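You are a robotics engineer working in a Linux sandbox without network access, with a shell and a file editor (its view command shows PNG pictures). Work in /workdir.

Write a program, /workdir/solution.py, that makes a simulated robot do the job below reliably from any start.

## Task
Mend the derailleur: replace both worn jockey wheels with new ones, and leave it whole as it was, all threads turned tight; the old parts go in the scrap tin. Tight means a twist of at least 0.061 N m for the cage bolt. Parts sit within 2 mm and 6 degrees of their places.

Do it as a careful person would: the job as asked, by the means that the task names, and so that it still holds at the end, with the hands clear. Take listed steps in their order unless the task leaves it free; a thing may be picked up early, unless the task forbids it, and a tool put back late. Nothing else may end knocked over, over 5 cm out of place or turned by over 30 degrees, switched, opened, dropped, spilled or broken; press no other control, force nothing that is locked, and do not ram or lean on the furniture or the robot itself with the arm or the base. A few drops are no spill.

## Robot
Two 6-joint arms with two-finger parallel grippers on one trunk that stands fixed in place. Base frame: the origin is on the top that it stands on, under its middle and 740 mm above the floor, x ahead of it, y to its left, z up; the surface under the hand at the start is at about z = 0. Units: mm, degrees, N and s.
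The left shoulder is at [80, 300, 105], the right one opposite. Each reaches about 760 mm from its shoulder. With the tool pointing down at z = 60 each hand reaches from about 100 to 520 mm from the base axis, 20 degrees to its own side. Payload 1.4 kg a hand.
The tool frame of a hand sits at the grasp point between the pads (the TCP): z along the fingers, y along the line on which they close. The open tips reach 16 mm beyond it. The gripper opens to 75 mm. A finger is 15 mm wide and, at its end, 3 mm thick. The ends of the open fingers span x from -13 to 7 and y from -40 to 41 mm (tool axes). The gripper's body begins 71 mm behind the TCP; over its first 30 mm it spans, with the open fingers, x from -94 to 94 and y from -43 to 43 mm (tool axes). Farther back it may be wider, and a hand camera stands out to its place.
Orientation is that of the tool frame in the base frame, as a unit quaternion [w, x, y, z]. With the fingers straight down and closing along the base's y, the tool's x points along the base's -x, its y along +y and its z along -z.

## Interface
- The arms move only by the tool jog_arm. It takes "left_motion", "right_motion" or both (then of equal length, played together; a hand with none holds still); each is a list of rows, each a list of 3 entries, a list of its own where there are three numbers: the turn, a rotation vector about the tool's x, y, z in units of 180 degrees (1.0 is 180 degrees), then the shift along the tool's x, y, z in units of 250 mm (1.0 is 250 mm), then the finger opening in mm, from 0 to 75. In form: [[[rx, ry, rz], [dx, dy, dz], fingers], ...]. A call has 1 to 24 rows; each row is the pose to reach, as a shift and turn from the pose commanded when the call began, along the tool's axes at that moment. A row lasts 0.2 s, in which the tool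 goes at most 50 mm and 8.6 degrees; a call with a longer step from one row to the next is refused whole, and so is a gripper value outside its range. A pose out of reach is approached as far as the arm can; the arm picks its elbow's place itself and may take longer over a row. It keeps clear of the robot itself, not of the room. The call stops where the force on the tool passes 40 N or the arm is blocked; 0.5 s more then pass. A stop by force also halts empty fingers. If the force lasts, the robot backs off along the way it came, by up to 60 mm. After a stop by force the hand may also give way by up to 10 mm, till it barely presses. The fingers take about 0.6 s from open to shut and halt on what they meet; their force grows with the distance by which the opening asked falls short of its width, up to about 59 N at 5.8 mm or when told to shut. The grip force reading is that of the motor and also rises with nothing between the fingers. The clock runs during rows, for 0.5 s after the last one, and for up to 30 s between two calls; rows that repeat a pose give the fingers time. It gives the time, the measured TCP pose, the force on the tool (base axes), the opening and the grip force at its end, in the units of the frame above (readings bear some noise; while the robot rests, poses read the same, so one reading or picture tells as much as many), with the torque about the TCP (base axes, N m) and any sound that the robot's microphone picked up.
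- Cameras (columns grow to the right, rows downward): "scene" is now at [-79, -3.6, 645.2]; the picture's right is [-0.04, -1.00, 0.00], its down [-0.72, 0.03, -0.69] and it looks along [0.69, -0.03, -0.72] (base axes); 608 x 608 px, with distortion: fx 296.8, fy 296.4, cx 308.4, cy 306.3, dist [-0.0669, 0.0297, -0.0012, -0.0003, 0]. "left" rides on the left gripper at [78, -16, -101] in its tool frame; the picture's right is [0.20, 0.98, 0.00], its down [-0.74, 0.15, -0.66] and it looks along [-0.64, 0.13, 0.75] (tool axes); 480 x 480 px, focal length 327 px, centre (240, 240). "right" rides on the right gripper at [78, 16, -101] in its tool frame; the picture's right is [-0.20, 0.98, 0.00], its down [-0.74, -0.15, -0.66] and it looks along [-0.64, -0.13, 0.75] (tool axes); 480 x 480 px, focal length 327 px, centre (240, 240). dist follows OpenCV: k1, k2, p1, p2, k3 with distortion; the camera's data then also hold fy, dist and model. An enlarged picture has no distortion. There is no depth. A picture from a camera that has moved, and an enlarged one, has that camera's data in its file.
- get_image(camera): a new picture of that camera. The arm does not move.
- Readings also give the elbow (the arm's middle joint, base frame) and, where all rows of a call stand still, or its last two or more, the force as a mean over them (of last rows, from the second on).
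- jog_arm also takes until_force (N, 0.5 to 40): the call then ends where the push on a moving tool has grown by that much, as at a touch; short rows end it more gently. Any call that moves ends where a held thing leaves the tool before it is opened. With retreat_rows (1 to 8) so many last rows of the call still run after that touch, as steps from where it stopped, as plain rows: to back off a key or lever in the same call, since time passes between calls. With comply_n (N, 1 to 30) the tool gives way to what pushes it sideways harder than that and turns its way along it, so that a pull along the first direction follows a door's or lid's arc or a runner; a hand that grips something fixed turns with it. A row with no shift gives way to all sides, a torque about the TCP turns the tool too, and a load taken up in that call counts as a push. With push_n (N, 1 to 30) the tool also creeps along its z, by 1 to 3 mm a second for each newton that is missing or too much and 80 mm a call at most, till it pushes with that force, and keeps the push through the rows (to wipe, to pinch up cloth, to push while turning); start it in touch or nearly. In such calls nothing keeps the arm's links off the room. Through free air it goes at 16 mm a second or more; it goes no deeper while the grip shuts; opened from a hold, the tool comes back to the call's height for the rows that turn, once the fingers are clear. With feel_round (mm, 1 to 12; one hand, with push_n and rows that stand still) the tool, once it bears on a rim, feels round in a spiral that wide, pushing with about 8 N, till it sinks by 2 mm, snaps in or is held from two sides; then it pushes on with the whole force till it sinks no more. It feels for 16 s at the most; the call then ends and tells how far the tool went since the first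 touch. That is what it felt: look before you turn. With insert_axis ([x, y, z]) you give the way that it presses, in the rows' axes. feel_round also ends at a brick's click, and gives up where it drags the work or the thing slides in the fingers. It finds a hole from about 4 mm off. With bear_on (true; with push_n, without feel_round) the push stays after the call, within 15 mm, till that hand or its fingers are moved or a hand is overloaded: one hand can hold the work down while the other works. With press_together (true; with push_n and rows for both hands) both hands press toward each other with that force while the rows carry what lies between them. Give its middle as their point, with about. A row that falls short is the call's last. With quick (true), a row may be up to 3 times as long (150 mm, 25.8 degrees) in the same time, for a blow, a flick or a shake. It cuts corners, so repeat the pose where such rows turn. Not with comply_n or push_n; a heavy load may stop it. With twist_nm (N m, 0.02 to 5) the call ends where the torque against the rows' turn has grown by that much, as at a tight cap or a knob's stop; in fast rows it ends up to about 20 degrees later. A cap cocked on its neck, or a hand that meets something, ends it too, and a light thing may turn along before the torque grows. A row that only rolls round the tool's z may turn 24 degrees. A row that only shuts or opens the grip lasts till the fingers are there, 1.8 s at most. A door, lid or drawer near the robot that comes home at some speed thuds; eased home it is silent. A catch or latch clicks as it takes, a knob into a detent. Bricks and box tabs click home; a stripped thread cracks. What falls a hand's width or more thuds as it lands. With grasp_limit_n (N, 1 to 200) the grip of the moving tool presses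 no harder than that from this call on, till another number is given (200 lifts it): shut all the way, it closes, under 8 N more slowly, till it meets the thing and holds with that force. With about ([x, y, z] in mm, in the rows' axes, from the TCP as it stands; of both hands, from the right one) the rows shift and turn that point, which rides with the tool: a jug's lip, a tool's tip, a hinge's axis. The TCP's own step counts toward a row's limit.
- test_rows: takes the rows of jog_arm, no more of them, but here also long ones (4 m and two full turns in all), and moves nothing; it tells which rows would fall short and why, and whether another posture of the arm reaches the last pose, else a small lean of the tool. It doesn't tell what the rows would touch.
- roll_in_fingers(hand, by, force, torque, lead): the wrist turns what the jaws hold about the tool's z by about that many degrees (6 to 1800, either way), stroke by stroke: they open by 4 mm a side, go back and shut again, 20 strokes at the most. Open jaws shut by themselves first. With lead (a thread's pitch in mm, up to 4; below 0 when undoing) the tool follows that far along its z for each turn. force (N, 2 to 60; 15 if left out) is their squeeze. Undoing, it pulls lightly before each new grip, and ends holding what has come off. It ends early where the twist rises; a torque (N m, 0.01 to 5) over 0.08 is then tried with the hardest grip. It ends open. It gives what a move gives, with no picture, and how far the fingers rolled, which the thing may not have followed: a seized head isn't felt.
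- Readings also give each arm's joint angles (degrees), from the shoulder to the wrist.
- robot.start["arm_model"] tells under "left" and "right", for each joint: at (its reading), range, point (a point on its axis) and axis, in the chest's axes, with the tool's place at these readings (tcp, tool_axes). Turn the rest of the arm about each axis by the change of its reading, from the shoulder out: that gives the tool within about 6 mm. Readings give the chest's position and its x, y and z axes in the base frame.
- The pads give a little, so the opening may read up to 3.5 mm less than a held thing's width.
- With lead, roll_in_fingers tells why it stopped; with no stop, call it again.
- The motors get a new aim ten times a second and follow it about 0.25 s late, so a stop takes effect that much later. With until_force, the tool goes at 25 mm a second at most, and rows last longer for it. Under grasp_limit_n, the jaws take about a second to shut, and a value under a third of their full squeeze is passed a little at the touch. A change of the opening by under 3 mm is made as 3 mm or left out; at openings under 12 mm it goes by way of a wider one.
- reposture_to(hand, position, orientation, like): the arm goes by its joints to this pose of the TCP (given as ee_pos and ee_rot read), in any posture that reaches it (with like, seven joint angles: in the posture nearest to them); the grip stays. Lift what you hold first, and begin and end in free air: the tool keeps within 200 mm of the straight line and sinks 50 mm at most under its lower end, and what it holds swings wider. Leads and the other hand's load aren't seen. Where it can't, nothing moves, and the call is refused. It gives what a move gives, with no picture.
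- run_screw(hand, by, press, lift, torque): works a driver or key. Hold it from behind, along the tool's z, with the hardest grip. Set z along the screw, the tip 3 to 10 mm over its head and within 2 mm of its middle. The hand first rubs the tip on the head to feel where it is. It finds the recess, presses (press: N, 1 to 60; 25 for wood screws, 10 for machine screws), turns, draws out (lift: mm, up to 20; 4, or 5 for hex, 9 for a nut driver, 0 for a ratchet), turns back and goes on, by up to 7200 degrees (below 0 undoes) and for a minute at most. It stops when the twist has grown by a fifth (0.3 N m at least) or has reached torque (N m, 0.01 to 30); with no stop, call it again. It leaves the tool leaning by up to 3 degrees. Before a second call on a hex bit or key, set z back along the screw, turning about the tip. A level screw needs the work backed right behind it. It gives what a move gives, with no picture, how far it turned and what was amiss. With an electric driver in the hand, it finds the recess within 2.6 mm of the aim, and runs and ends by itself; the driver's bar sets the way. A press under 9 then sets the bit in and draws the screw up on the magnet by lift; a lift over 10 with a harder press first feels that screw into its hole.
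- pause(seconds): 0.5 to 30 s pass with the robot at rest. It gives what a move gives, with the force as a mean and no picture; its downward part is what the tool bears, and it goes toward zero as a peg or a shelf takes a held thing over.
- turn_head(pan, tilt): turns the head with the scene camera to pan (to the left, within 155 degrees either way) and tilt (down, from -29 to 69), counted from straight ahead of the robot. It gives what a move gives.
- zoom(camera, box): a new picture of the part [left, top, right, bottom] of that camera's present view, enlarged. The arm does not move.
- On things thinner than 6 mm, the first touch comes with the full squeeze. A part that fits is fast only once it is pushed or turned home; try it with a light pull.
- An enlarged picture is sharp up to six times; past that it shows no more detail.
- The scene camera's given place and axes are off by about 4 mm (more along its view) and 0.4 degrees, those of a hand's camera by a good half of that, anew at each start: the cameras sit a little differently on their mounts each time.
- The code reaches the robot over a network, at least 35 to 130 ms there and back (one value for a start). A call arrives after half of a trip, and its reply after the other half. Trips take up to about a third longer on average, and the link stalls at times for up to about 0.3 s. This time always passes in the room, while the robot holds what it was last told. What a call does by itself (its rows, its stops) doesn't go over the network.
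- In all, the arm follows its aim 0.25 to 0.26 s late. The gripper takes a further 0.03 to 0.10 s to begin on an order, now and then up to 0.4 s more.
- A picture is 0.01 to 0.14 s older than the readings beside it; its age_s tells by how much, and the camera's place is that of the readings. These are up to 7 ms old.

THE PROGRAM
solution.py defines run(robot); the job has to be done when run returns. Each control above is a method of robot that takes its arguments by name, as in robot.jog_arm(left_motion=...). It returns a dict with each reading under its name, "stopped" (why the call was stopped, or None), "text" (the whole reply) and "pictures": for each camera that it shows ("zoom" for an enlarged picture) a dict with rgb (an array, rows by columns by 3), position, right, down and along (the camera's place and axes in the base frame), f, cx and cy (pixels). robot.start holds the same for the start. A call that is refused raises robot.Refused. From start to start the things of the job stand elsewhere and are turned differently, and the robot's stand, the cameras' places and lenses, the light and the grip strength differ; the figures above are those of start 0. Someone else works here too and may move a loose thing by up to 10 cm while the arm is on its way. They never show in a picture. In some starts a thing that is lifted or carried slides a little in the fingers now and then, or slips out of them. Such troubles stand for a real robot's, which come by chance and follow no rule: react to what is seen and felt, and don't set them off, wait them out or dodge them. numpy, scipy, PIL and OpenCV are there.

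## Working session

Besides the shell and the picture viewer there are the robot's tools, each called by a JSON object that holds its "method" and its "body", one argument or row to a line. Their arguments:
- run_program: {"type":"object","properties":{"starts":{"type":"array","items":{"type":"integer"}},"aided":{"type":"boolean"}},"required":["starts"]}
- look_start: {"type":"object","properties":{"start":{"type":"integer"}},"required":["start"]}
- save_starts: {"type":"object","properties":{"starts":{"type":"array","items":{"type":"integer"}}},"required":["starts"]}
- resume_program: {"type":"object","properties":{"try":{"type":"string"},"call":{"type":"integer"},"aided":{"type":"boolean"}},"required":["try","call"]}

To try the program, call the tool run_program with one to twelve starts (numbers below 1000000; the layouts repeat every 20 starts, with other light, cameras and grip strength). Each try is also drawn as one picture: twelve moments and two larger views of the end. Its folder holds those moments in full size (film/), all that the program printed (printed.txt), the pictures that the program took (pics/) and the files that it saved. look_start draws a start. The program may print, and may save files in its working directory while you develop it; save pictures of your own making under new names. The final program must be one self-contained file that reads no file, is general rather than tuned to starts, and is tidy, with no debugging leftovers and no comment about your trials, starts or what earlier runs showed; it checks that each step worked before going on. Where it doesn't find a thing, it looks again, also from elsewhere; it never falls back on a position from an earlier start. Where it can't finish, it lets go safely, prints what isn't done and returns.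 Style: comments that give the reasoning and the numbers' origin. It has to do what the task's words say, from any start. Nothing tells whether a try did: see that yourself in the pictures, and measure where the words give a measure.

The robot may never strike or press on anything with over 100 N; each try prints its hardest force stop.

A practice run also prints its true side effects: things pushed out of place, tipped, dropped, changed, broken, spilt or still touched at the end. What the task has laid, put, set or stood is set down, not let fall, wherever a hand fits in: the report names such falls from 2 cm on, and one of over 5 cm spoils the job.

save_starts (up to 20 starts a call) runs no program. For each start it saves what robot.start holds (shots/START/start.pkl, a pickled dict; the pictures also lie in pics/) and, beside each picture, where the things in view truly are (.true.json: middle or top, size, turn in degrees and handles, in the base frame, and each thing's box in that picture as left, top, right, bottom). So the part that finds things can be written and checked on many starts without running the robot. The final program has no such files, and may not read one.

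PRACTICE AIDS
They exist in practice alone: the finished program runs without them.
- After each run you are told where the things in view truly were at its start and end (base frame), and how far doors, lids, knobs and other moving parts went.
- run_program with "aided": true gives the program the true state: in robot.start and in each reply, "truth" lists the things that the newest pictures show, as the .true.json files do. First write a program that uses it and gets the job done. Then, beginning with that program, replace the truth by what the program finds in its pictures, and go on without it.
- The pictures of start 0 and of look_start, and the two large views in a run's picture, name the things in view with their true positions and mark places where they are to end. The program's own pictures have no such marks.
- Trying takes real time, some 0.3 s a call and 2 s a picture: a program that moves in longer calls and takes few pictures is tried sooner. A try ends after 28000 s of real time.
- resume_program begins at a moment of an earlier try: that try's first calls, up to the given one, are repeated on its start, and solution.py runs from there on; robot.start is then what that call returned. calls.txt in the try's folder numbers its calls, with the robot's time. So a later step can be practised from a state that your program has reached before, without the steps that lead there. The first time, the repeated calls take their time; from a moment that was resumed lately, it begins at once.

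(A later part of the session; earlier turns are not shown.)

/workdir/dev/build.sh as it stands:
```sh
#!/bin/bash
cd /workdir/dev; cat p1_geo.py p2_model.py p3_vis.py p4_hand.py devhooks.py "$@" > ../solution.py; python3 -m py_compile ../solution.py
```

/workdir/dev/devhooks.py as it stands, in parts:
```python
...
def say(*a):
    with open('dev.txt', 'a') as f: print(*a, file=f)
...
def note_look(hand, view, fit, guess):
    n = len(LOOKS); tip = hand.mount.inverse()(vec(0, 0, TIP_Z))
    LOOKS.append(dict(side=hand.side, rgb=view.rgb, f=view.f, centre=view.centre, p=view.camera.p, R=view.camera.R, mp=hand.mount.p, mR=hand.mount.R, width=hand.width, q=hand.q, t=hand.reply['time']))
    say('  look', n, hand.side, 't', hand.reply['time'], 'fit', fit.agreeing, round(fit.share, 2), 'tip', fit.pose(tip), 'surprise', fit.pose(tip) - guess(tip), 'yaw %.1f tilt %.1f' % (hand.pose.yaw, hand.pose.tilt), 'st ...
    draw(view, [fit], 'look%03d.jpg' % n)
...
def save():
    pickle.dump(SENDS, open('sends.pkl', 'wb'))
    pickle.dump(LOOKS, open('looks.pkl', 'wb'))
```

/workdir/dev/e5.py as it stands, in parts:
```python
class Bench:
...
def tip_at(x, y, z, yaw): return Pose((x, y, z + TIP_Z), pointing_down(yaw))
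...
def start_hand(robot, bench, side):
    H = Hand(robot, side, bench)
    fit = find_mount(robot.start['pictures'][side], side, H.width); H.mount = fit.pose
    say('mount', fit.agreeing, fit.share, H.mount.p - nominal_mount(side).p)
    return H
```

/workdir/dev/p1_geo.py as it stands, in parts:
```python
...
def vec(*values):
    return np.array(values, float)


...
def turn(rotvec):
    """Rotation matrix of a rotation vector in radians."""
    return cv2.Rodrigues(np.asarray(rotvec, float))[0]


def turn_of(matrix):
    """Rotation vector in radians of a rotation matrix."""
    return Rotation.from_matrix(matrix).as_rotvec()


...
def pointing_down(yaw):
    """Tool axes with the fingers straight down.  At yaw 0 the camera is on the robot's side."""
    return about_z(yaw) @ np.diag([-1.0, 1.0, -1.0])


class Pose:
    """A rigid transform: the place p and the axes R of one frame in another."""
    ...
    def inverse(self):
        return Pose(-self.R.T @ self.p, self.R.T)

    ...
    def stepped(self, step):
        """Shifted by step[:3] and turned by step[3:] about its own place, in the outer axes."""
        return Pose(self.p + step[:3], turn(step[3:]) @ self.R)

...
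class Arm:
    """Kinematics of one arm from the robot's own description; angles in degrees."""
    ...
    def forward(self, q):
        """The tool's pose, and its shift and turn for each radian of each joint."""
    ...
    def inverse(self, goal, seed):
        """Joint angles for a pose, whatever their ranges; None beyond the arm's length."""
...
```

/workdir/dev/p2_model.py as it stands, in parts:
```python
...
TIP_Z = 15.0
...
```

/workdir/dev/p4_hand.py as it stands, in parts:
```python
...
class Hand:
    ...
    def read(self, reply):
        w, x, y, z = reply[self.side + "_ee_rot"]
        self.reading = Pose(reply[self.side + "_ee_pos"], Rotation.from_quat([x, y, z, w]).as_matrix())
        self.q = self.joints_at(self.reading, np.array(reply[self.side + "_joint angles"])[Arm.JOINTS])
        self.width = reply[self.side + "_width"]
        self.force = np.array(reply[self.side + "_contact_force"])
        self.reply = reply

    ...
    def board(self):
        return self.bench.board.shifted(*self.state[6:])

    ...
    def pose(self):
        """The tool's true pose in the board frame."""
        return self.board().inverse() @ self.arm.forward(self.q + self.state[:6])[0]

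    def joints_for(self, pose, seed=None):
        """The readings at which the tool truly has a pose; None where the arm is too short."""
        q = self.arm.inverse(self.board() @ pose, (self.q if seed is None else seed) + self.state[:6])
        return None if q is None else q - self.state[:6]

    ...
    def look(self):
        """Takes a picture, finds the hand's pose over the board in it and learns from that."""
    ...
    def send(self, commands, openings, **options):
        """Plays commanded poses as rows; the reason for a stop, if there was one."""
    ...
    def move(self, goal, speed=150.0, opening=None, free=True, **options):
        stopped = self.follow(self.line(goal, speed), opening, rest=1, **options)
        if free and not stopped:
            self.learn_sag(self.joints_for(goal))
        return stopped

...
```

View /workdir/pics/m.png

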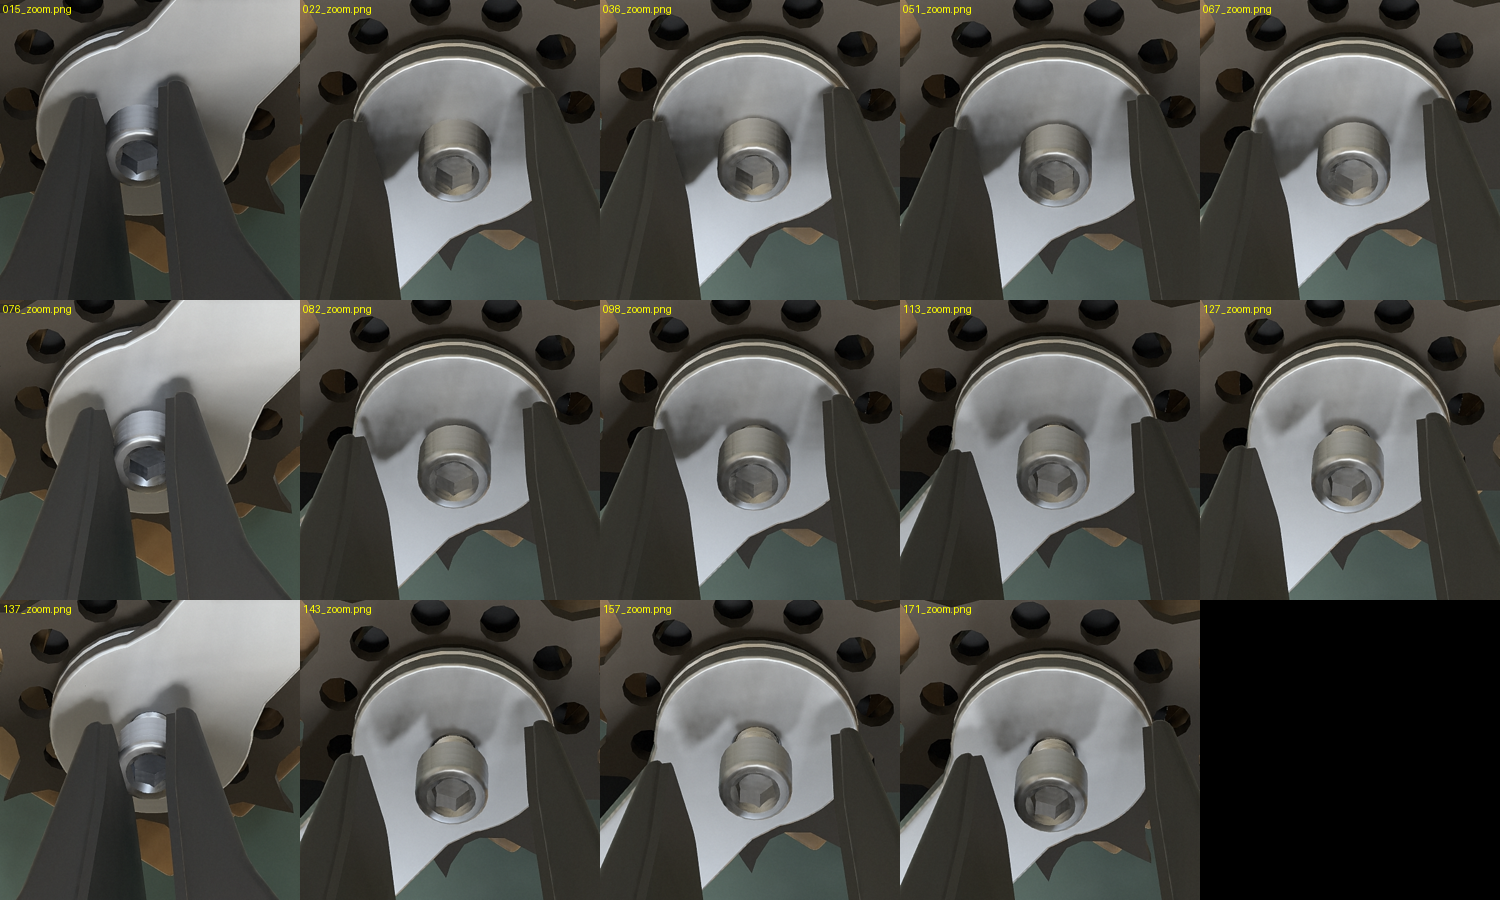

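```bash
cd /workdir/dev; python3 - <<'E'
s=open('devhooks.py').read()
s=s.replace("q=hand.q, t=hand.reply['time']))","q=hand.q, t=hand.reply['time'], info=fit.information, n=fit.agreeing, share=fit.share, heading=hand.heading.copy(), bp=hand.bench.board.p, bR=hand.bench.board.R))")
s=s.replace("LOOKS.append(dict(side=hand.side, rgb=view.rgb,","LOOKS.append(dict(side=hand.side,")
open('devhooks.py','w').write(s)
E
cat > e7.py <<'E'
def run(robot):
    try:
        bench = Bench(robot); rng = np.random.default_rng(1)
        pickle.dump({k: v for k, v in robot.start.items() if k != 'pictures'}, open('start.pkl', 'wb'))
        for side, s in (('right', -1), ('left', 1)):
            H = start_hand(robot, bench, side)
            park = Pose(bench.board.inverse()(vec(230, 340 * s, 140)), pointing_down(0))
            H.move(Pose(bench.board.inverse()(vec(280, 290 * s, 135)), pointing_down(0)))
            H.move(tip_at(-60, 50 * s, 100, -45 * s)); H.look()
            n = 0
            while n < 28:
                x, y, z = rng.uniform(-110, -35), (rng.uniform(-230, 40) if s < 0 else rng.uniform(-40, 230)), rng.uniform(72, 100)
                p = bench.board(vec(x, y, 0)); radial = np.degrees(np.arctan2(p[1] - 300 * s, p[0] - 60))
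                g = tip_at(x, y, z, radial + rng.uniform(-105, 105))
                if abs(g.yaw - H.pose.yaw) > 170: continue
                try: H.move(g, opening=30)
                except Trouble: continue
                H.look(); n += 1
            H.move(tip_at(-70, 100 * s, 100, 0)); H.move(park)
    finally: save()
E
./build.sh e5.py e7.py
```

```text
(no output)
```

{"method": "run_program", "body": {
  "starts": [1,6,13],
  "aided": true
}}

```text
start 1: the program ran to its end; ended at 204 s after 122 calls; force stops 0; side effects: none; picture: runs/009_start1/film.png
truly, at the start (base frame, mm): red jockey wheel middle [265.0, 140.0, 25.0], turned -90.0 degrees; red jockey wheel middle [265.0, 225.0, 25.0], turned -90.0 degrees; silver cage plate middle [295.0, -5.0, 56.0], turned -90.0 degrees; worn jockey wheel middle [295.0, 31.0, 50.0], turned -90.0 degrees; worn jockey wheel middle [295.0, -41.0, 50.0], turned -90.0 degrees; scrap tin top [380.0, -220.0, 13.0], turned -90.0 degrees; scrap tin middle [380.0, -220.0, 22.0], turned -90.0 degrees; yellow hex driver middle [420.0, -115.0, 71.0], turned -90.0 degrees; long-cage derailleur middle [349.0, 20.0, 32.0], turned -90.0 degrees; derailleur job board middle [335.0, -5.0, 25.0], turned -90.0 degrees; derailleur leaflet middle [594.0, -29.0, 133.0], turned -87.0 degrees
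truly, at the end (base frame, mm): red jockey wheel middle [265.0, 140.0, 25.0], turned -90.0 degrees; red jockey wheel middle [265.0, 225.0, 25.0], turned -90.0 degrees; silver cage plate middle [295.0, -5.0, 56.0], turned -90.0 degrees; cage bolt middle [295.0, 31.0, 57.0], turned -90.0 degrees; cage bolt middle [295.0, -41.0, 57.0], turned -90.0 degrees; worn jockey wheel middle [295.0, 31.0, 50.0], turned -90.0 degrees; worn jockey wheel middle [295.0, -41.0, 50.0], turned -90.0 degrees; scrap tin top [380.0, -220.0, 13.0], turned -90.0 degrees; scrap tin middle [380.0, -220.0, 22.0], turned -90.0 degrees; yellow hex driver middle [420.0, -115.0, 71.0], turned -90.0 degrees; long-cage derailleur middle [349.0, 20.0, 32.0], turned -90.0 degrees; derailleur job board middle [335.0, -5.0, 25.0], turned -90.0 degrees

start 6: the program ran to its end; ended at 215 s after 123 calls; force stops 0; side effects: none; picture: runs/009_start6/film.png
truly, at the start (base frame, mm): red jockey wheel middle [265.0, 190.0, 25.0], turned -90.0 degrees; red jockey wheel middle [265.0, 275.0, 25.0], turned -90.0 degrees; silver cage plate middle [295.0, 45.0, 56.0], turned -90.0 degrees; worn jockey wheel middle [295.0, 81.0, 50.0], turned -90.0 degrees; worn jockey wheel middle [295.0, 9.0, 50.0], turned -90.0 degrees; scrap tin top [380.0, -170.0, 13.0], turned -90.0 degrees; scrap tin middle [380.0, -170.0, 22.0], turned -90.0 degrees; long-cage derailleur middle [349.0, 70.0, 32.0], turned -90.0 degrees; yellow hex driver middle [420.0, -65.0, 71.0], turned -90.0 degrees; derailleur job board middle [335.0, 45.0, 25.0], turned -90.0 degrees; derailleur leaflet middle [585.0, 45.0, 133.0], turned -90.0 degrees
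truly, at the end (base frame, mm): red jockey wheel middle [265.0, 190.0, 25.0], turned -90.0 degrees; red jockey wheel middle [265.0, 275.0, 25.0], turned -90.0 degrees; silver cage plate middle [295.0, 45.0, 56.0], turned -90.0 degrees; worn jockey wheel middle [295.0, 81.0, 50.0], turned -90.0 degrees; worn jockey wheel middle [295.0, 9.0, 50.0], turned -90.0 degrees; scrap tin top [380.0, -170.0, 13.0], turned -90.0 degrees; scrap tin middle [380.0, -170.0, 22.0], turned -90.0 degrees; long-cage derailleur middle [349.0, 70.0, 32.0], turned -90.0 degrees; yellow hex driver middle [420.0, -65.0, 71.0], turned -90.0 degrees; derailleur job board middle [335.0, 45.0, 25.0], turned -90.0 degrees

start 13: the program ran to its end; ended at 212 s after 122 calls; force stops 0; side effects: none; picture: runs/009_start13/film.png
truly, at the start (base frame, mm): red jockey wheel middle [215.0, 90.0, 25.0], turned -90.0 degrees; red jockey wheel middle [215.0, 175.0, 25.0], turned -90.0 degrees; silver cage plate middle [245.0, -55.0, 56.0], turned -90.0 degrees; worn jockey wheel middle [245.0, -19.0, 50.0], turned -90.0 degrees; worn jockey wheel middle [245.0, -91.0, 50.0], turned -90.0 degrees; scrap tin top [280.0, -182.0, 13.0], turned -177.0 degrees; yellow hex driver middle [370.0, -165.0, 71.0], turned -90.0 degrees; scrap tin middle [280.0, -182.0, 22.0], turned -177.0 degrees; derailleur job board middle [285.0, -55.0, 25.0], turned -90.0 degrees; derailleur leaflet middle [532.0, -24.0, 133.0], turned -90.0 degrees; long-cage derailleur middle [299.0, -30.0, 32.0], turned -90.0 degrees
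truly, at the end (base frame, mm): red jockey wheel middle [215.0, 90.0, 25.0], turned -90.0 degrees; red jockey wheel middle [215.0, 175.0, 25.0], turned -90.0 degrees; silver cage plate middle [245.0, -55.0, 56.0], turned -90.0 degrees; cage bolt middle [245.0, -19.0, 57.0], turned -90.0 degrees; worn jockey wheel middle [245.0, -19.0, 50.0], turned -90.0 degrees; worn jockey wheel middle [245.0, -91.0, 50.0], turned -90.0 degrees; scrap tin top [280.0, -182.0, 13.0], turned -177.0 degrees; scrap tin middle [280.0, -182.0, 22.0], turned -177.0 degrees; yellow hex driver middle [370.0, -165.0, 71.0], turned -90.0 degrees; derailleur job board middle [285.0, -55.0, 25.0], turned -90.0 degrees; long-cage derailleur middle [299.0, -30.0, 32.0], turned -90.0 degrees; derailleur leaflet middle [532.0, -24.0, 133.0], turned -90.0 degrees
```

```bash
cd /workdir; ls runs; cat runs/009_start1/dev.txt | sed 's/state.*//' | cut -c1-130 | head -34
```

```text
001_start0
003_start0
004_start0
005_start0
006_start1
006_start2
006_start3
006_start4
007_start0
008_start0
009_start1
009_start13
009_start6
mount 80 0.8695652173913043 [-0.71 -0.66  0.68]
  look 0 right t 4.3 fit 349 0.91 tip [-52.72 -52.5  103.28] surprise [ 8.51 -1.49 -2.23] yaw 45.5 tilt 2.7 
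  look 1 right t 9.1 fit 252 0.94 tip [-71.7   25.87  79.31] surprise [ 0.04 -0.82 -1.18] yaw 150.4 tilt 0.7 
  look 2 right t 14.1 fit 283 0.83 tip [ -85.1  -113.72   93.25] surprise [1.45 2.13 0.76] yaw 23.4 tilt 0.9 
  look 3 right t 16.1 fit 218 0.86 tip [ -69.24 -224.37   92.96] surprise [2.75 0.77 0.2 ] yaw 24.9 tilt 0.3 
  look 4 right t 18.6 fit 329 0.88 tip [-86.51 -22.04  84.82] surprise [-0.82 -3.36 -1.22] yaw 44.0 tilt 0.5 
  look 5 right t 21.4 fit 206 0.76 tip [ -99.42 -121.52   76.02] surprise [0.53 0.62 0.62] yaw -6.4 tilt 1.2 
  look 6 right t 26.6 fit 279 0.91 tip [ -56.79 -157.7    85.65] surprise [-1.32 -1.01  0.22] yaw 130.7 tilt 1.1 
  look 7 right t 31.5 fit 250 0.93 tip [-39.03 -33.8   87.86] surprise [-0.52  0.78 -0.82] yaw -0.5 tilt 0.4 
  look 8 right t 33.2 fit 321 0.81 tip [-97.54  30.89  83.12] surprise [ 0.94 -1.15 -1.95] yaw -21.1 tilt 0.3 
  look 9 right t 39.1 fit 291 0.94 tip [-63.58 -19.18  90.14] surprise [-1.65  0.42  0.03] yaw 138.6 tilt 0.8 
  look 10 right t 44.3 fit 245 0.95 tip [-63.62   2.73  86.54] surprise [-0.29  1.26 -0.14] yaw 2.5 tilt 0.3 
  look 11 right t 48.0 fit 226 0.95 tip [-47.59 -93.54  87.62] surprise [ 0.88 -0.23  1.17] yaw 92.6 tilt 0.9 
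  look 12 right t 49.9 fit 207 0.93 tip [-100.28  -11.71   93.65] surprise [ 0.32 -1.87 -1.49] yaw 116.8 tilt 0.3 
  look 13 right t 55.5 fit 330 0.87 tip [-98.27 -13.3   74.41] surprise [-0.65  0.91  0.07] yaw -30.9 tilt 0.3 
  look 14 right t 58.9 fit 282 0.93 tip [-45.78   2.71  99.25] surprise [ 0.79 -0.31 -0.13] yaw 44.0 tilt 0.7 
  look 15 right t 61.6 fit 176 0.74 tip [ -89.23 -226.61   75.98] surprise [  3.51   4.01 -11.39] yaw 63.9 tilt 0.8 
  look 16 right t 63.3 fit 266 0.94 tip [ -49.51 -159.32   91.59] surprise [-0.63 -4.45 14.13] yaw 59.4 tilt 0.7 
  look 17 right t 66.4 fit 315 0.95 tip [-51.88  32.    77.04] surprise [-2.19  0.45 -4.52] yaw 49.9 tilt 0.6 
  look 18 right t 71.0 fit 184 0.84 tip [ -41.9  -115.72   87.78] surprise [1.17 1.05 4.36] yaw -63.9 tilt 0.4 
  look 19 right t 73.0 fit 199 0.91 tip [ -60.57 -163.59   92.68] surprise [0.36 0.33 0.27] yaw -31.4 tilt 0.6 
  look 20 right t 75.0 fit 97 0.91 tip [ -49.6  -215.54   95.3 ] surprise [-0.13 -0.03  0.16] yaw -51.7 tilt 1.1 
  look 21 right t 76.6 fit 246 0.91 tip [ -81.42 -148.15   91.36] surprise [ 0.4  -1.2  -0.57] yaw -32.5 tilt 0.5 
  look 22 right t 78.6 fit 159 0.86 tip [ -79.68 -227.32   79.66] surprise [ 0.91  1.15 -0.42] yaw 0.2 tilt 0.8 
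  look 23 right t 82.7 fit 280 0.95 tip [-102.46  -62.98   84.32] surprise [-1.27 -1.46 -2.23] yaw 98.6 tilt 0.7 
  look 24 right t 84.8 fit 303 0.94 tip [ -61.75 -113.54   95.19] surprise [-0.57  0.73  1.06] yaw 67.0 tilt 0.1 
  look 25 right t 88.8 fit 231 0.91 tip [ -47.31 -140.09   85.4 ] surprise [ 0.69 -0.7   0.99] yaw -30.8 tilt 0.8 
  look 26 right t 90.9 fit 152 0.93 tip [ -35.48 -166.58   78.49] surprise [ 0.51 -0.4   0.86] yaw -63.1 tilt 0.8 
  look 27 right t 93.1 fit 340 0.85 tip [-90.29 -26.68  92.87] surprise [-0.34 -0.7  -2.77] yaw -24.5 tilt 0.8 
  look 28 right t 95.9 fit 220 0.76 tip [ -81.08 -115.     91.32] surprise [-0.43  1.66  0.72] yaw 31.7 tilt 0.3 
mount 80 0.8695652173913043 [ 1.02 -1.11  0.65]
  look 29 left t 104.9 fit 377 0.96 tip [-54.24  38.21  99.9 ] surprise [  6.21 -10.47  -3.51] yaw -43.8 tilt 3.2 
  look 30 left t 107.7 fit 425 0.96 tip [-66.55 182.47  92.64] surprise [-0.9  -1.72  0.63] yaw -58.5 tilt 0.3 
  look 31 left t 110.5 fit 271 0.93 tip [-72.96  60.02  77.12] surprise [ 2.32  2.77 -0.47] yaw -112.6 tilt 0.3 
```

```bash
cd /workdir/dev; cat > t5.py <<'E'
import pickle, sys
exec(open('p1_geo.py').read()); exec(open('p2_model.py').read())
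np.set_printoptions(precision=2, suppress=True, linewidth=200)
def load(run, side):
    st = pickle.load(open(f'../runs/{run}/start.pkl','rb')); L=[l for l in pickle.load(open(f'../runs/{run}/looks.pkl','rb')) if l['side']==side and l['share']>0.8]
    return Arm(st, side), L
def feats(name, q, h):
    r=np.radians(q)
    F=[]  # list of (6-vector of joint changes in deg, prior sd)
    I=np.eye(6)
    for j in range(6): F.append((I[j],3))
    if 'play' in name:
        for j in range(6): F.append((I[j]*h[j],.3))
    if 'scale' in name:
        for j in range(6): F.append((I[j]*(q[j]-Q0[j])/57.3,1.5))
    if 'own' in name:
        for j in range(6): F.append((I[j]*np.sin(r[j]),1.5)); F.append((I[j]*np.cos(r[j]),1.5))
    if 'roll' in name:
        for j in range(6): F.append((I[j]*np.sin(r[5]),.5)); F.append((I[j]*np.cos(r[5]),.5))
    if 'reach' in name:
        for j in (1,2,3): F.append((I[j]*(q[1]-Q0[1])/57.3,1.5)); F.append((I[j]*(q[2]-Q0[2])/57.3,1.5))
    return np.array([f[0] for f in F]).T, np.array([f[1] for f in F])
def fit(arm, L, name, show=False):
    global Q0; Q0=np.mean([l['q'] for l in L],0)
    Fs=[feats(name,l['q'],l['heading']) for l in L]; sd=Fs[0][1]; n=len(sd)
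    extra=2+(6 if 'mount' in name else 0)+(4 if 'board' in name else 0)+(12 if 'geo' in name else 0)
    sd=np.r_[sd,10,10,([2,2,2,.5,.5,.5] if 'mount' in name else []),([3,.5,.5,.5] if 'board' in name else []),([1.5]*12 if 'geo' in name else [])]
    def res(x):
        out=[]; k=n+2
        m=np.zeros(6); b=np.r_[x[n:n+2],0,0,0,0]
        if 'mount' in name: m=np.r_[x[k:k+3],np.radians(x[k+3:k+6])]; k+=6
        if 'board' in name: b[2]=x[k]; b[3:]=np.radians(x[k+1:k+4]); k+=4
        p0=arm.points.copy()
        if 'geo' in name: arm.points=p0+np.r_[np.zeros((1,3)),x[k:k+12].reshape(4,3),np.zeros((1,3))]
        for l,(F,_) in zip(L,Fs):
            tool=Pose(l['bp'],l['bR']).stepped(b).inverse()@arm.forward(l['q']+F@x[:n])[0]@Pose(m[:3],turn(m[3:]))
            seen=Pose(l['p'],l['R'])@Pose(l['mp'],l['mR']).inverse()
            out.append(np.r_[tool(vec(0,0,15))-seen(vec(0,0,15)), np.degrees(turn_of(tool.R@seen.R.T))])
        arm.points=p0
        return np.array(out)
    from scipy.optimize import least_squares
    W=1/vec(.5,.5,.5,.2,.2,.2)
    s=least_squares(lambda x: np.r_[(res(x)*W).ravel(), x/sd], np.zeros(len(sd)), loss='soft_l1', max_nfev=8)
    r=res(s.x)
    if show: print('     ', s.x[6:])
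    return np.sqrt((r**2).mean(0))
if __name__=='__main__':
  for name in sys.argv[1:]:
    R=[fit(*load(run,side),name,'!' in name) for run in ('009_start1','009_start6','009_start13') for side in ('right','left')]
    print(name.ljust(30), np.sqrt((np.array(R)**2).mean(0)))
E
time python3 t5.py none play scale own roll reach mount board geo
```

```text
none                           [1.09 2.48 1.28 0.31 0.35 0.26]
play                           [1.38 1.98 1.33 0.23 0.32 0.14]
scale                          [0.83 1.92 1.16 0.32 0.37 0.22]
own                            [1.42 1.75 1.05 0.25 0.24 0.3 ]
roll                           [1.42 2.18 1.29 0.22 0.28 0.18]
reach                          [0.89 2.44 0.9  0.27 0.28 0.24]
mount                          [0.83 1.83 1.22 0.23 0.24 0.18]
board                          [0.77 1.89 0.79 0.29 0.21 0.19]
geo                            [0.8  2.15 1.09 0.25 0.28 0.19]
real	0m48.516s
user	0m48.554s
sys	0m0.072s
```

```bash
cd /workdir/dev; python3 - <<'E'
s=open('t5.py').read()
s=s.replace("""    s=least_squares(lambda x: np.r_[(res(x)*W).ravel(), x/sd], np.zeros(len(sd)), loss='soft_l1', max_nfev=8)
    r=res(s.x)
    if show: print('     ', s.x[6:])
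    return np.sqrt((r**2).mean(0))""","""    x=np.zeros(len(sd)); w=np.ones(len(L))
    for it in range(6):
        r=res(x)*W
        if it<3: J=np.array([((res(x+1e-3*e)*W-r)/1e-3).ravel() for e in np.eye(len(x))]).T
        if it>0: w=1/(1+(r**2).mean(1)/9)
        ww=np.repeat(w,6)
        x=x-np.linalg.solve(J.T@(J*ww[:,None])+np.diag(1/sd**2), J.T@(ww*r.ravel())+x/sd**2)
    r=res(x)
    if show: print('     ', x[6:])
    if '?' in name:
        for l,rr in zip(L,r): print(l['q'].round(0), l['heading'], rr)
    return np.median(np.abs(r),0)*1.48""")
open('t5.py','w').write(s)
E
time python3 t5.py none play scale own roll reach mount board geo play,reach play,scale play,own play,mount play,board play,geo play,reach,mount,board
```

```text
none                           [0.73 1.03 1.08 0.21 0.37 0.25]
play                           [0.37 0.52 0.89 0.19 0.33 0.07]
scale                          [0.74 0.52 0.84 0.19 0.27 0.17]
own                            [0.68 0.54 0.75 0.19 0.25 0.15]
roll                           [0.71 0.96 0.93 0.22 0.21 0.21]
reach                          [0.71 0.56 0.76 0.2  0.26 0.25]
mount                          [0.71 0.9  1.01 0.25 0.21 0.25]
board                          [0.66 0.55 0.37 0.15 0.19 0.25]
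geo                            [0.76 0.59 0.78 0.22 0.33 0.25]
play,reach                     [0.38 0.29 0.73 0.21 0.24 0.06]
play,scale                     [0.35 0.29 0.81 0.19 0.25 0.06]
play,own                       [0.35 0.32 0.69 0.19 0.23 0.06]
play,mount                     [0.33 0.45 0.86 0.22 0.2  0.07]
play,board                     [0.33 0.27 0.35 0.13 0.19 0.06]
play,geo                       [0.35 0.33 0.72 0.23 0.31 0.06]
play,reach,mount,board         [0.26 0.26 0.26 0.11 0.11 0.06]
real	0m41.943s
user	0m42.026s
sys	0m0.064s
```

```bash
cd /workdir/dev; python3 t5.py 'play,board!' 'play,reach,mount,board!' 'play,board,mount!' play,board,reach play,board,roll
```

```text
      [-0.15  0.01  0.02  0.   -0.04 -0.03 -2.83  4.92 -0.03  0.55  0.59 -0.1 ]
      [-0.13 -0.03 -0.03 -0.06  0.01 -0.08 -0.26  3.55  1.52 -0.48  0.62 -0.03]
      [-0.17 -0.01  0.   -0.01 -0.04 -0.03 -2.76  9.02  2.25  0.86  0.6  -0.13]
      [ -0.13  -0.05  -0.01  -0.06  -0.03  -0.08 -23.37   2.7   -0.39  -0.14   1.02   0.21]
      [ -0.13  -0.02   0.    -0.04  -0.06  -0.05 -15.32   4.68   0.53   0.68   0.71  -0.19]
      [-0.14 -0.02 -0.03 -0.04  0.02 -0.08  0.98  4.14  0.5  -0.73  0.99 -0.06]
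play,board!                    [0.33 0.27 0.35 0.13 0.19 0.06]
      [-0.15 -0.    0.    0.   -0.03 -0.03  0.38 -0.18 -0.08  0.28  0.36  0.05 -3.56  4.07 -0.09 -0.11 -0.25 -0.14 -0.21 -0.01 -0.02  0.24  0.67 -0.1 ]
      [-0.14 -0.02 -0.02 -0.06  0.   -0.06 -0.21 -0.17 -0.43 -0.4   0.69  0.59 -1.35  3.89 -0.46  0.35  0.21  0.01 -0.11 -0.05  1.23 -0.38  0.71 -0.02]
      [-0.16 -0.01 -0.01 -0.01 -0.03 -0.02 -0.43 -0.5  -0.23  0.1   0.71  0.2  -3.39  8.02 -0.2  -0.09 -0.36 -0.07 -0.3  -0.01 -0.63  0.52  0.78 -0.13]
      [ -0.13  -0.03  -0.    -0.06  -0.03  -0.07  -0.29   0.03  -0.12  -0.62   0.13   0.54 -24.18   3.02  -0.41   0.27  -0.27   0.06  -0.06  -0.07   0.14  -0.07   1.04   0.22]
      [ -0.13  -0.04  -0.01  -0.04  -0.06  -0.05   0.5   -0.21  -0.5   -0.24   0.42   0.23 -16.31   3.79  -0.33  -0.19   0.11  -0.04  -0.22  -0.01   0.44   0.4    0.77  -0.19]
      [-0.14  0.   -0.02 -0.03 -0.04 -0.07  0.04  0.06  0.49 -0.08  0.08  0.57 -1.36  6.33 -0.74  0.22  0.09  0.01 -0.29  0.01  1.03 -0.33  1.14 -0.04]
play,reach,mount,board!        [0.26 0.26 0.26 0.11 0.11 0.06]
      [-0.15  0.01  0.01  0.   -0.03 -0.03 -3.2   4.36 -0.04 -0.08 -0.63 -0.14 -0.2  -0.01 -0.88  0.34  0.71 -0.1 ]
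      [-0.15 -0.02 -0.02 -0.06  0.   -0.06 -1.31  3.77 -0.44  0.36  0.09  0.01 -0.11 -0.05  0.94 -0.39  0.73 -0.02]
      [-0.16 -0.   -0.01 -0.01 -0.03 -0.02 -3.68  8.1  -0.22 -0.12 -0.15 -0.08 -0.29 -0.01 -0.21  0.54  0.8  -0.13]
      [ -0.14  -0.03  -0.01  -0.06  -0.03  -0.07 -24.04   2.78  -0.33   0.28  -0.29   0.05  -0.08  -0.07  -0.03  -0.08   1.09   0.23]
      [ -0.13  -0.01  -0.01  -0.04  -0.06  -0.05 -16.1    4.22  -0.25  -0.19  -0.05  -0.05  -0.21  -0.02   0.15   0.52   0.86  -0.19]
      [-0.15 -0.   -0.03 -0.04 -0.03 -0.07 -0.32  5.32 -0.56  0.19 -0.64  0.   -0.31  0.01 -0.86 -0.4   1.18 -0.05]
play,board,mount!              [0.26 0.23 0.34 0.12 0.1  0.06]
play,board,reach               [0.32 0.28 0.28 0.12 0.17 0.06]
play,board,roll                [0.27 0.24 0.32 0.11 0.12 0.05]
```

```bash
cd /workdir/dev; cat > t6.py <<'E'
import pickle, sys
exec(open('p1_geo.py').read())
np.set_printoptions(precision=2, suppress=True, linewidth=200)
def levers(arm,q):
    # gravity torque about each joint of unit masses at: elbow, wrist, and three points of the tool
    R, shift, axes, points = np.eye(3), np.zeros(3), [], []
    for axis, point, angle in zip(arm.axes, arm.points, np.radians(q - arm.at)):
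        axes.append(R @ axis); points.append(R @ point + shift); R = R @ turn(axis * angle); shift = points[-1] - R @ point
    tool=Pose(shift,R)@arm.tool
    P=[points[2],points[3],tool(vec(0,0,-100))]
    return np.array([[np.cross(p-points[j],vec(0,0,-1))@axes[j]/100 for p in P] for j in range(6)])
for run in ('009_start1','009_start6','009_start13'):
  st = pickle.load(open(f'../runs/{run}/start.pkl','rb')); S=pickle.load(open(f'../runs/{run}/sends.pkl','rb'))
  for side in ('right','left'):
    arm=Arm(st,side); SS=[s for s in S if s['side']==side and len(s['cs'])>2 and np.allclose(s['cs'][-1],s['cs'][-2],atol=1e-3)]
    out=[]
    for j in range(6):
        X=[];Y=[];V=[]
        for s in SS:
            v=s['cs'][-2][j]-s['cs'][-3][j]
            if abs(v)<.25: continue
            l=levers(arm,s['q1'])[j]
            X.append(np.r_[1,np.sign(v),v/5,l[{0:[],1:[0,1,2],2:[1,2],3:[2],4:[2],5:[]}[j]]]); Y.append(s['cs'][-1][j]-s['q1'][j])
        X=np.array(X);Y=np.array(Y); c=np.linalg.solve(X.T@X+1e-3*np.eye(X.shape[1]),X.T@Y)
        print(run,side,'J%d'%(j+1),len(Y),c,'rms %.2f'%np.std(Y-X@c), 'raw %.2f'%np.std(Y))
E
python3 t6.py | sort -k3,3 -s
```

```text
009_start1 right J1 30 [0.57 0.14 0.26] rms 0.20 raw 0.34
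009_start1 left J1 32 [0.55 0.15 0.12] rms 0.13 raw 0.25
009_start6 right J1 28 [0.59 0.09 0.31] rms 0.22 raw 0.33
009_start6 left J1 29 [0.35 0.16 0.06] rms 0.24 raw 0.31
009_start13 right J1 31 [ 0.55 -0.02  0.46] rms 0.30 raw 0.45
009_start13 left J1 31 [0.63 0.09 0.2 ] rms 0.22 raw 0.28
009_start1 right J2 30 [-1.04  0.44  0.21  0.17 -0.52  0.52] rms 0.27 raw 0.63
009_start1 left J2 28 [ 2.81  0.46  0.17  1.54 -1.82  0.47] rms 0.20 raw 0.61
009_start6 right J2 31 [-0.07  0.54  0.02  0.42 -1.03  0.72] rms 0.43 raw 0.71
009_start6 left J2 26 [-0.91  0.59 -0.14 -0.21  0.58 -0.34] rms 0.21 raw 0.54
009_start13 right J2 28 [-1.19  0.37  0.33  0.   -0.88  1.14] rms 0.32 raw 0.65
009_start13 left J2 29 [ 9.07  0.52  0.    4.27 -4.03  0.24] rms 0.37 raw 0.81
009_start1 right J3 31 [ 3.15  0.31 -0.06  0.05 -0.5 ] rms 0.25 raw 0.37
009_start1 left J3 31 [-1.21  0.31  0.07  1.74 -0.82] rms 0.20 raw 0.40
009_start6 right J3 32 [ 7.29  0.12  0.05 -1.66 -0.37] rms 0.55 raw 0.57
009_start6 left J3 27 [-6.93  0.26  0.21  2.7   0.43] rms 0.31 raw 0.47
009_start13 right J3 30 [-1.01  0.45  0.13  1.58 -0.46] rms 0.23 raw 0.53
009_start13 left J3 29 [-11.86   0.42   0.08   5.22   0.13] rms 0.35 raw 0.59
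009_start1 right J4 22 [-2.17  0.27 -0.24  0.49] rms 0.18 raw 0.27
009_start1 left J4 19 [-1.31  0.2   0.14  0.64] rms 0.15 raw 0.25
009_start6 right J4 26 [-2.12  0.29 -0.06  0.75] rms 0.35 raw 0.44
009_start6 left J4 19 [-0.87  0.48 -0.44  0.28] rms 0.23 raw 0.39
009_start13 right J4 20 [-2.08  0.22 -0.25  0.07] rms 0.24 raw 0.29
009_start13 left J4 20 [-2.06  0.17  0.86 -0.43] rms 0.27 raw 0.41
009_start1 right J5 2 [1.18 0.19 0.03 0.26] rms 0.00 raw 0.16
009_start1 left J5 1 [0.53 0.53 0.05 0.24] rms 0.00 raw 0.00
009_start6 right J5 1 [ 0.7  -0.7  -0.04  0.29] rms 0.00 raw 0.00
009_start6 left J5 1 [0.46 0.46 0.04 0.05] rms 0.00 raw 0.00
009_start13 right J5 1 [ 0.26 -0.26 -0.02  0.09] rms 0.00 raw 0.00
009_start1 right J6 32 [0.49 0.18 0.15] rms 0.26 raw 0.44
009_start1 left J6 32 [0.48 0.05 0.19] rms 0.15 raw 0.30
009_start6 right J6 32 [0.65 0.24 0.07] rms 0.26 raw 0.41
009_start6 left J6 31 [0.18 0.22 0.07] rms 0.24 raw 0.38
009_start13 right J6 31 [0.47 0.07 0.22] rms 0.31 raw 0.44Traceback (most recent call last):
  File "/workdir/dev/t6.py", line 24, in <module>
    X=np.array(X);Y=np.array(Y); c=np.linalg.solve(X.T@X+1e-3*np.eye(X.shape[1]),X.T@Y)
                                                                     ~~~~~~~^^^
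IndexError: tuple index out of range
```

```bash
cd /workdir; python3 - <<'E'
import pickle, numpy as np
np.set_printoptions(precision=2, suppress=True, linewidth=200)
for i in range(0,20,3):
    s=pickle.load(open(f'shots/{i}/start.pkl','rb'))
    print(i, s['left_ee_pos'], s['left_joint angles'], s['right_ee_pos'], s['right_joint angles'])
print(s.keys()); print(s['arm_model']['right'])
E
```

```text
0 [397.8, 294.7, 114.5] [0.6, 25.3, 0.0, 76.1, 79.4, 89.4, 0.4] [398.9, -296.0, 120.4] [0.5, 26.2, 0.0, 73.5, 81.6, 89.7, 0.4]
3 [397.4, 295.5, 114.5] [0.5, 25.3, 0.0, 76.1, 79.5, 89.6, 0.5] [397.2, -295.9, 120.3] [0.5, 26.2, 0.0, 73.6, 81.8, 89.6, 0.4]
6 [397.8, 295.9, 111.5] [0.4, 25.2, 0.0, 76.9, 78.5, 89.5, 0.5] [396.9, -295.8, 121.0] [0.5, 26.3, 0.0, 73.4, 82.1, 89.7, 0.5]
9 [397.7, 295.3, 128.0] [0.5, 25.6, 0.0, 72.6, 82.6, 89.6, 0.6] [398.7, -296.9, 127.5] [0.4, 26.2, 0.0, 71.9, 83.0, 89.6, -0.5]
12 [396.2, 296.3, 119.8] [0.4, 25.4, 0.0, 74.8, 81.0, 89.7, 0.5] [306.6, -296.2, 125.0] [0.5, 4.9, 0.0, 99.7, 76.5, 89.7, 0.6]
15 [397.6, 294.9, 116.0] [0.5, 25.3, 0.0, 75.7, 79.7, 89.5, 0.6] [396.5, -295.6, 121.6] [0.4, 26.2, 0.0, 73.4, 82.2, 89.5, 0.6]
18 [398.9, 295.3, 108.2] [0.5, 25.3, 0.0, 77.5, 77.7, 89.6, 0.5] [398.5, -294.9, 123.1] [0.6, 25.8, 0.0, 73.5, 81.7, 89.5, 0.6]
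dict_keys(['stopped', 'text', 'time', 'left_ee_pos', 'left_ee_rot', 'left_contact_force', 'left_wrist_torque', 'left_width', 'left_gripper_force', 'left_joint angles', 'left_elbow', 'right_ee_pos', 'right_ee_rot', 'right_contact_force', 'right_wrist_torque', 'right_width', 'right_gripper_force', 'right_joint angles', 'right_elbow', 'chest position', 'chest axes', 'head pan, tilt', 'pictures', 'arm_model'])
{'at': [0.55, 25.77, 0.0, 73.48, 81.66, 89.54, 0.61], 'range': [[-148.0, 173.0], [-88.0, 118.0], [0.0, 0.0], [2.0, 175.0], [-88.0, 88.0], [2.0, 178.0], [-118.0, 118.0]], 'point': [[60.0, -300.0, -40.9], [80.0, -299.8, 0.0], [80.0, -299.8, 0.0], [194.8, -298.7, 237.8], [446.2, -296.3, 257.6], [484.5, -295.9, 183.0], [444.5, -296.0, 148.3]], 'axis': [[0.0, 0.0, 1.0], [-0.0096, 1.0, 0.0], [0.0, 0.0, 0.0], [-0.0096, 1.0, 0.0], [-0.0096, 1.0, 0.0], [-0.9998, -0.0096, 0.0158], [-0.0159, 0.0079, -0.9998]], 'slides': [False, False, False, False, False, False, False], 'tcp': [398.4, -294.9, 18.1], 'tool_axes': [[-0.9999, 0.001, 0.0159], [0.0011, 1.0, 0.0079], [-0.0159, 0.0079, -0.9998]]}
```

```bash
cd /workdir/dev; cat > t7.py <<'E'
import pickle, sys
src=open('t6.py').read(); exec(src[:src.index('for run in')])
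for run in ('009_start1','009_start6','009_start13'):
  st = pickle.load(open(f'../runs/{run}/start.pkl','rb')); S=pickle.load(open(f'../runs/{run}/sends.pkl','rb'))
  for side in ('right','left'):
    arm=Arm(st,side); SS=[s for s in S if s['side']==side and len(s['cs'])>2 and np.allclose(s['cs'][-1],s['cs'][-2],atol=1e-3)]
    p0=np.array(st[side+'_ee_pos']); X=[];Y=[];JJ=[]
    for s in SS:
        pose,J=arm.forward(s['q1']); Ad=np.eye(6); d=pose.p-p0
        Ad[:3,3:]=np.cross(np.eye(3),d).T; Ad[:,3:]*=np.pi/180
        Gq=np.degrees(np.linalg.solve(J,Ad)); L=levers(arm,s['q1'])
        for j in range(6):
            v=s['cs'][-2][j]-s['cs'][-3][j]
            if abs(v)<.25: continue
            f=np.zeros(6); f[j]=np.sign(v); vv=np.zeros(6); vv[j]=v/5
            g=np.zeros(6)
            if j==1: g[0]=L[1,1]; g[1]=L[1,2]
            if j==2: g[2]=L[2,2]
            if j==3: g[3]=L[3,2]
            X.append(np.r_[Gq[j],g[:4],f,vv]); Y.append(s['cs'][-1][j]-s['q1'][j]); JJ.append(j)
    X=np.array(X);Y=np.array(Y);JJ=np.array(JJ); c=np.linalg.solve(X.T@X+1e-3*np.eye(X.shape[1]),X.T@Y); r=Y-X@c
    print(run,side,'p0',p0,'G',c[:6],'g',c[6:10],'\n    f',c[10:16],'v',c[16:],'rms',np.array([r[JJ==j].std() if (JJ==j).any() else 0 for j in range(6)]))
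E
python3 t7.py; cat ../runs/009_start6/calls.txt | sed -n 1,12p; python3 - <<'E'
import pickle, numpy as np
np.set_printoptions(precision=2, suppress=True, linewidth=200)
S=pickle.load(open('/workdir/runs/009_start6/sends.pkl','rb'))
for s in S[2:16]: print(len(s['cs']), s['t'], 'v', s['cs'][-2]-s['cs'][-3] if len(s['cs'])>2 else None, 'e', s['cs'][-1]-s['q1'])
E
```

```text
009_start1 right p0 [ 396.5 -295.9  121.2] G [ 0.57  0.57  1.37 -0.03 -2.04  0.13] g [ 0.28 -0.25  0.08  0.19] 
    f [ 0.22  0.4   0.34  0.22 -0.22  0.36] v [-0.03  0.19  0.07  0.11  2.53 -0.  ] rms [0.12 0.18 0.17 0.15 0.   0.15]
009_start1 left p0 [395.5 296.4 115.4] G [-0.13 -0.34  0.69  0.28 -1.21 -0.1 ] g [ 0.07 -0.08  0.03  0.44] 
    f [0.18 0.46 0.32 0.17 0.16 0.2 ] v [-0.05  0.12  0.19  0.43  0.01  0.08] rms [0.08 0.16 0.18 0.14 0.   0.12]
009_start6 right p0 [ 396.9 -295.8  121. ] G [-2.34  0.4  -3.31 -0.07 -1.01 -0.05] g [-0.13  0.12 -0.04  0.82] 
    f [ 0.22  0.55  0.13  0.19 -0.62  0.34] v [ 0.    0.06  0.25  0.5  -0.03 -0.01] rms [0.2  0.33 0.48 0.33 0.   0.21]
009_start6 left p0 [397.8 295.9 111.5] G [-0.31 -0.22 -0.41  0.24 -0.57 -0.17] g [ 0.76 -0.78 -0.05  0.37] 
    f [0.15 0.49 0.28 0.48 0.33 0.39] v [-0.05 -0.04  0.21 -0.45  0.03 -0.07] rms [0.21 0.21 0.31 0.24 0.   0.22]
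009_start13 right p0 [ 397.3 -295.7  120.5] G [-0.14  0.19 -1.81 -0.2  -1.29  0.09] g [-0.33  0.3  -0.03  0.06] 
    f [ 0.06  0.4   0.46  0.23 -0.01  0.28] v [ 0.24  0.1   0.08 -0.38 -0.    0.04] rms [0.21 0.24 0.23 0.25 0.   0.24]
009_start13 left p0 [394.6 295.8 115.8] G [ 2.08 -2.2   3.94 -0.31 -2.04 -0.01] g [ 0.52 -0.46  0.33  0.49] 
    f [0.17 0.53 0.48 0.23 0.   0.18] v [ 0.02  0.08 -0.04  0.18  0.    0.05] rms [0.12 0.27 0.41 0.33 0.   0.1 ]
1 1.9 s jog_arm
2 4.7 s jog_arm
3 4.9 s get_image
4 9.9 s jog_arm
5 10.1 s get_image
6 14.8 s jog_arm
7 15.0 s get_image
8 16.9 s jog_arm
9 17.0 s get_image
10 19.5 s jog_arm
11 19.6 s get_image
12 22.2 s jog_arm
17 9.9 v [ 0.54 -0.34  1.   -0.63  0.22 -6.32] e [ 0.88 -0.92  2.2  -2.28  1.99  0.39]
19 14.8 v [-1.64 -1.65  1.88 -0.18  0.06  5.3 ] e [ 0.66 -1.34  2.14 -2.2   1.66  1.27]
5 16.9 v [-4.66 -2.25  2.31 -0.1  -0.19 -6.15] e [ 0.47 -1.58  2.25 -2.21  0.77  0.28]
8 19.5 v [ 2.72  6.15 -9.28  3.12 -0.    0.94] e [ 0.81 -0.35  2.72 -2.53  1.67  0.82]
8 22.2 v [-2.24 -3.22  4.24 -0.99  0.06  4.68] e [ 0.39 -0.97  2.4  -2.91  1.35  0.93]
21 27.5 v [-0.54 -1.03  1.02  0.56 -0.04 -7.5 ] e [ 0.82 -1.35  2.44 -2.09  1.45  0.62]
21 32.8 v [-0.03  0.54 -0.92  0.42  0.05  6.72] e [ 0.33 -0.74  2.44 -2.52  1.6   0.73]
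5 34.8 v [ 2.45  0.44 -0.53  0.25 -0.28  7.93] e [ 0.51 -0.31  2.61 -2.38  1.53  0.83]
24 40.6 v [-0.19 -1.63  2.47 -0.82  0.03 -7.14] e [ 0.46 -1.44  2.58 -2.34  1.75  0.45]
21 45.9 v [-0.41 -0.84  1.39 -0.53  0.03  6.42] e [ 0.26 -2.51  4.04 -3.29  1.73  0.92]
15 49.9 v [-0.23 -1.89  2.71 -0.77 -0.05 -6.83] e [ 0.49 -1.65  2.62 -2.37  1.59  0.36]
5 52.0 v [ 3.4   2.81 -4.49  1.83  0.18 -2.12] e [ 0.86  0.18  1.53 -1.8   2.08  0.62]
23 57.6 v [-0.19 -1.15  1.87 -0.69 -0.03  6.57] e [ 0.22 -1.21  2.2  -2.34  1.35  0.9 ]
16 61.9 v [-1.59 -2.45  2.19  0.32 -0.03 -8.45] e [ 0.49 -1.57  2.31 -1.75  1.13  0.54]
```

```bash
cd /workdir/dev; cat > e8.py <<'E'
def run(robot):
    try:
        bench = Bench(robot); H = start_hand(robot, bench, 'right')
        H.move(Pose(bench.board.inverse()(vec(280, -290, 135)), pointing_down(0)))
        H.move(tip_at(-45, -50, 105, 45)); H.look()
        g = tip_at(-40, -36, 75, 45); H.move(g); qg = H.joints_for(g) + H.sag
        tip = lambda: H.pose(vec(0, 0, TIP_Z))
        def go(qs): H.send([H.arm.forward(q)[0] for q in qs], [75] * len(qs))
        d = vec(1.2, -0.8, -1.2, 1.5, -1.5, 1.5)
        for name, prof in [('fast', [1, 1, 0, 0]), ('mid', [1, 1, .66, .33, 0, 0]), ('slow', [1, 1] + list(np.linspace(1, 0, 9)[1:]) + [0]),
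                           ('dither', [1, -.8, .65, -.55, .45, -.35, .25, -.15, .05, 0]), ('dither2', [1, 1, -.8, -.8, .6, .6, -.45, -.45, .3, .3, -.15, -.15, 0, 0])]:
            T = []; Q = []; T2 = []
            for k in range(10):
                sh = vec(1, 1, -1, 1, 1, 1) * 0.03 * k
                go([qg + sh + a * d * (1 if 'dither' in name else 1.5) for a in prof]); Q.append(qg + sh - H.q); T.append(tip() - (H.board().inverse() @ H.arm.forward(qg + sh - H.sag + H.state[:6])[0])(vec(0, 0, TIP_Z)))
                t = tip(); H.read(robot.pause(seconds=1.0)); T2.append(tip() - t)
            say(name, 'tip', np.mean(T, 0), np.std(T, 0), 'lag', np.mean(Q, 0), np.std(Q, 0), 'creep', np.mean(T2, 0), np.std(T2, 0))
    finally: save()
E
./build.sh e5.py e8.py
```

```text
(no output)
```

{"method": "run_program", "body": {
  "starts": [0,6],
  "aided": true
}}

```text
start 0: the program ran to its end; ended at 206 s after 104 calls; force stops 0; side effects: none; picture: runs/010_start0/film.png
truly, at the start (base frame, mm): red jockey wheel middle [265.0, 90.0, 25.0], turned -90.0 degrees; red jockey wheel middle [265.0, 175.0, 25.0], turned -90.0 degrees; silver cage plate middle [295.0, -55.0, 56.0], turned -90.0 degrees; worn jockey wheel middle [295.0, -19.0, 50.0], turned -90.0 degrees; worn jockey wheel middle [295.0, -91.0, 50.0], turned -90.0 degrees; scrap tin top [380.0, -270.0, 13.0], turned -90.0 degrees; scrap tin middle [380.0, -270.0, 22.0], turned -90.0 degrees; yellow hex driver middle [420.0, -165.0, 71.0], turned -90.0 degrees; derailleur job board middle [335.0, -55.0, 25.0], turned -90.0 degrees; long-cage derailleur middle [349.0, -30.0, 32.0], turned -90.0 degrees; derailleur leaflet middle [594.0, -30.0, 133.0], turned -91.0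 degrees
truly, at the end (base frame, mm): red jockey wheel middle [265.0, 90.0, 25.0], turned -90.0 degrees; red jockey wheel middle [265.0, 175.0, 25.0], turned -90.0 degrees; silver cage plate middle [295.0, -55.0, 56.0], turned -90.0 degrees; cage bolt middle [295.0, -19.0, 57.0], turned -90.0 degrees; cage bolt middle [295.0, -91.0, 57.0], turned -90.0 degrees; worn jockey wheel middle [295.0, -19.0, 50.0], turned -90.0 degrees; worn jockey wheel middle [295.0, -91.0, 50.0], turned -90.0 degrees; scrap tin top [380.0, -270.0, 13.0], turned -90.0 degrees; derailleur job board middle [335.0, -55.0, 25.0], turned -90.0 degrees; long-cage derailleur middle [349.0, -30.0, 32.0], turned -90.0 degrees; yellow hex driver middle [420.0, -165.0, 71.0], turned -90.0 degrees; scrap tin middle [380.0, -270.0, 22.0], turned -90.0 degrees; derailleur leaflet middle [594.0, -30.0, 133.0], turned -91.0 degrees

start 6: the program ran to its end; ended at 213 s after 104 calls; force stops 0; side effects: none; picture: runs/010_start6/film.png
truly, at the start (base frame, mm): red jockey wheel middle [265.0, 190.0, 25.0], turned -90.0 degrees; red jockey wheel middle [265.0, 275.0, 25.0], turned -90.0 degrees; silver cage plate middle [295.0, 45.0, 56.0], turned -90.0 degrees; worn jockey wheel middle [295.0, 81.0, 50.0], turned -90.0 degrees; worn jockey wheel middle [295.0, 9.0, 50.0], turned -90.0 degrees; scrap tin top [380.0, -170.0, 13.0], turned -90.0 degrees; scrap tin middle [380.0, -170.0, 22.0], turned -90.0 degrees; long-cage derailleur middle [349.0, 70.0, 32.0], turned -90.0 degrees; yellow hex driver middle [420.0, -65.0, 71.0], turned -90.0 degrees; derailleur job board middle [335.0, 45.0, 25.0], turned -90.0 degrees; derailleur leaflet middle [585.0, 45.0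, 133.0], turned -90.0 degrees
truly, at the end (base frame, mm): red jockey wheel middle [265.0, 190.0, 25.0], turned -90.0 degrees; red jockey wheel middle [265.0, 275.0, 25.0], turned -90.0 degrees; silver cage plate middle [295.0, 45.0, 56.0], turned -90.0 degrees; cage bolt middle [295.0, 9.0, 57.0], turned -90.0 degrees; worn jockey wheel middle [295.0, 81.0, 50.0], turned -90.0 degrees; worn jockey wheel middle [295.0, 9.0, 50.0], turned -90.0 degrees; scrap tin top [380.0, -170.0, 13.0], turned -90.0 degrees; derailleur job board middle [335.0, 45.0, 25.0], turned -90.0 degrees; long-cage derailleur middle [349.0, 70.0, 32.0], turned -90.0 degrees; yellow hex driver middle [420.0, -65.0, 71.0], turned -90.0 degrees; scrap tin middle [380.0, -170.0, 22.0], turned -90.0 degrees; derailleur leaflet middle [585.0, 45.0, 133.0], turned -90.0 degrees
```

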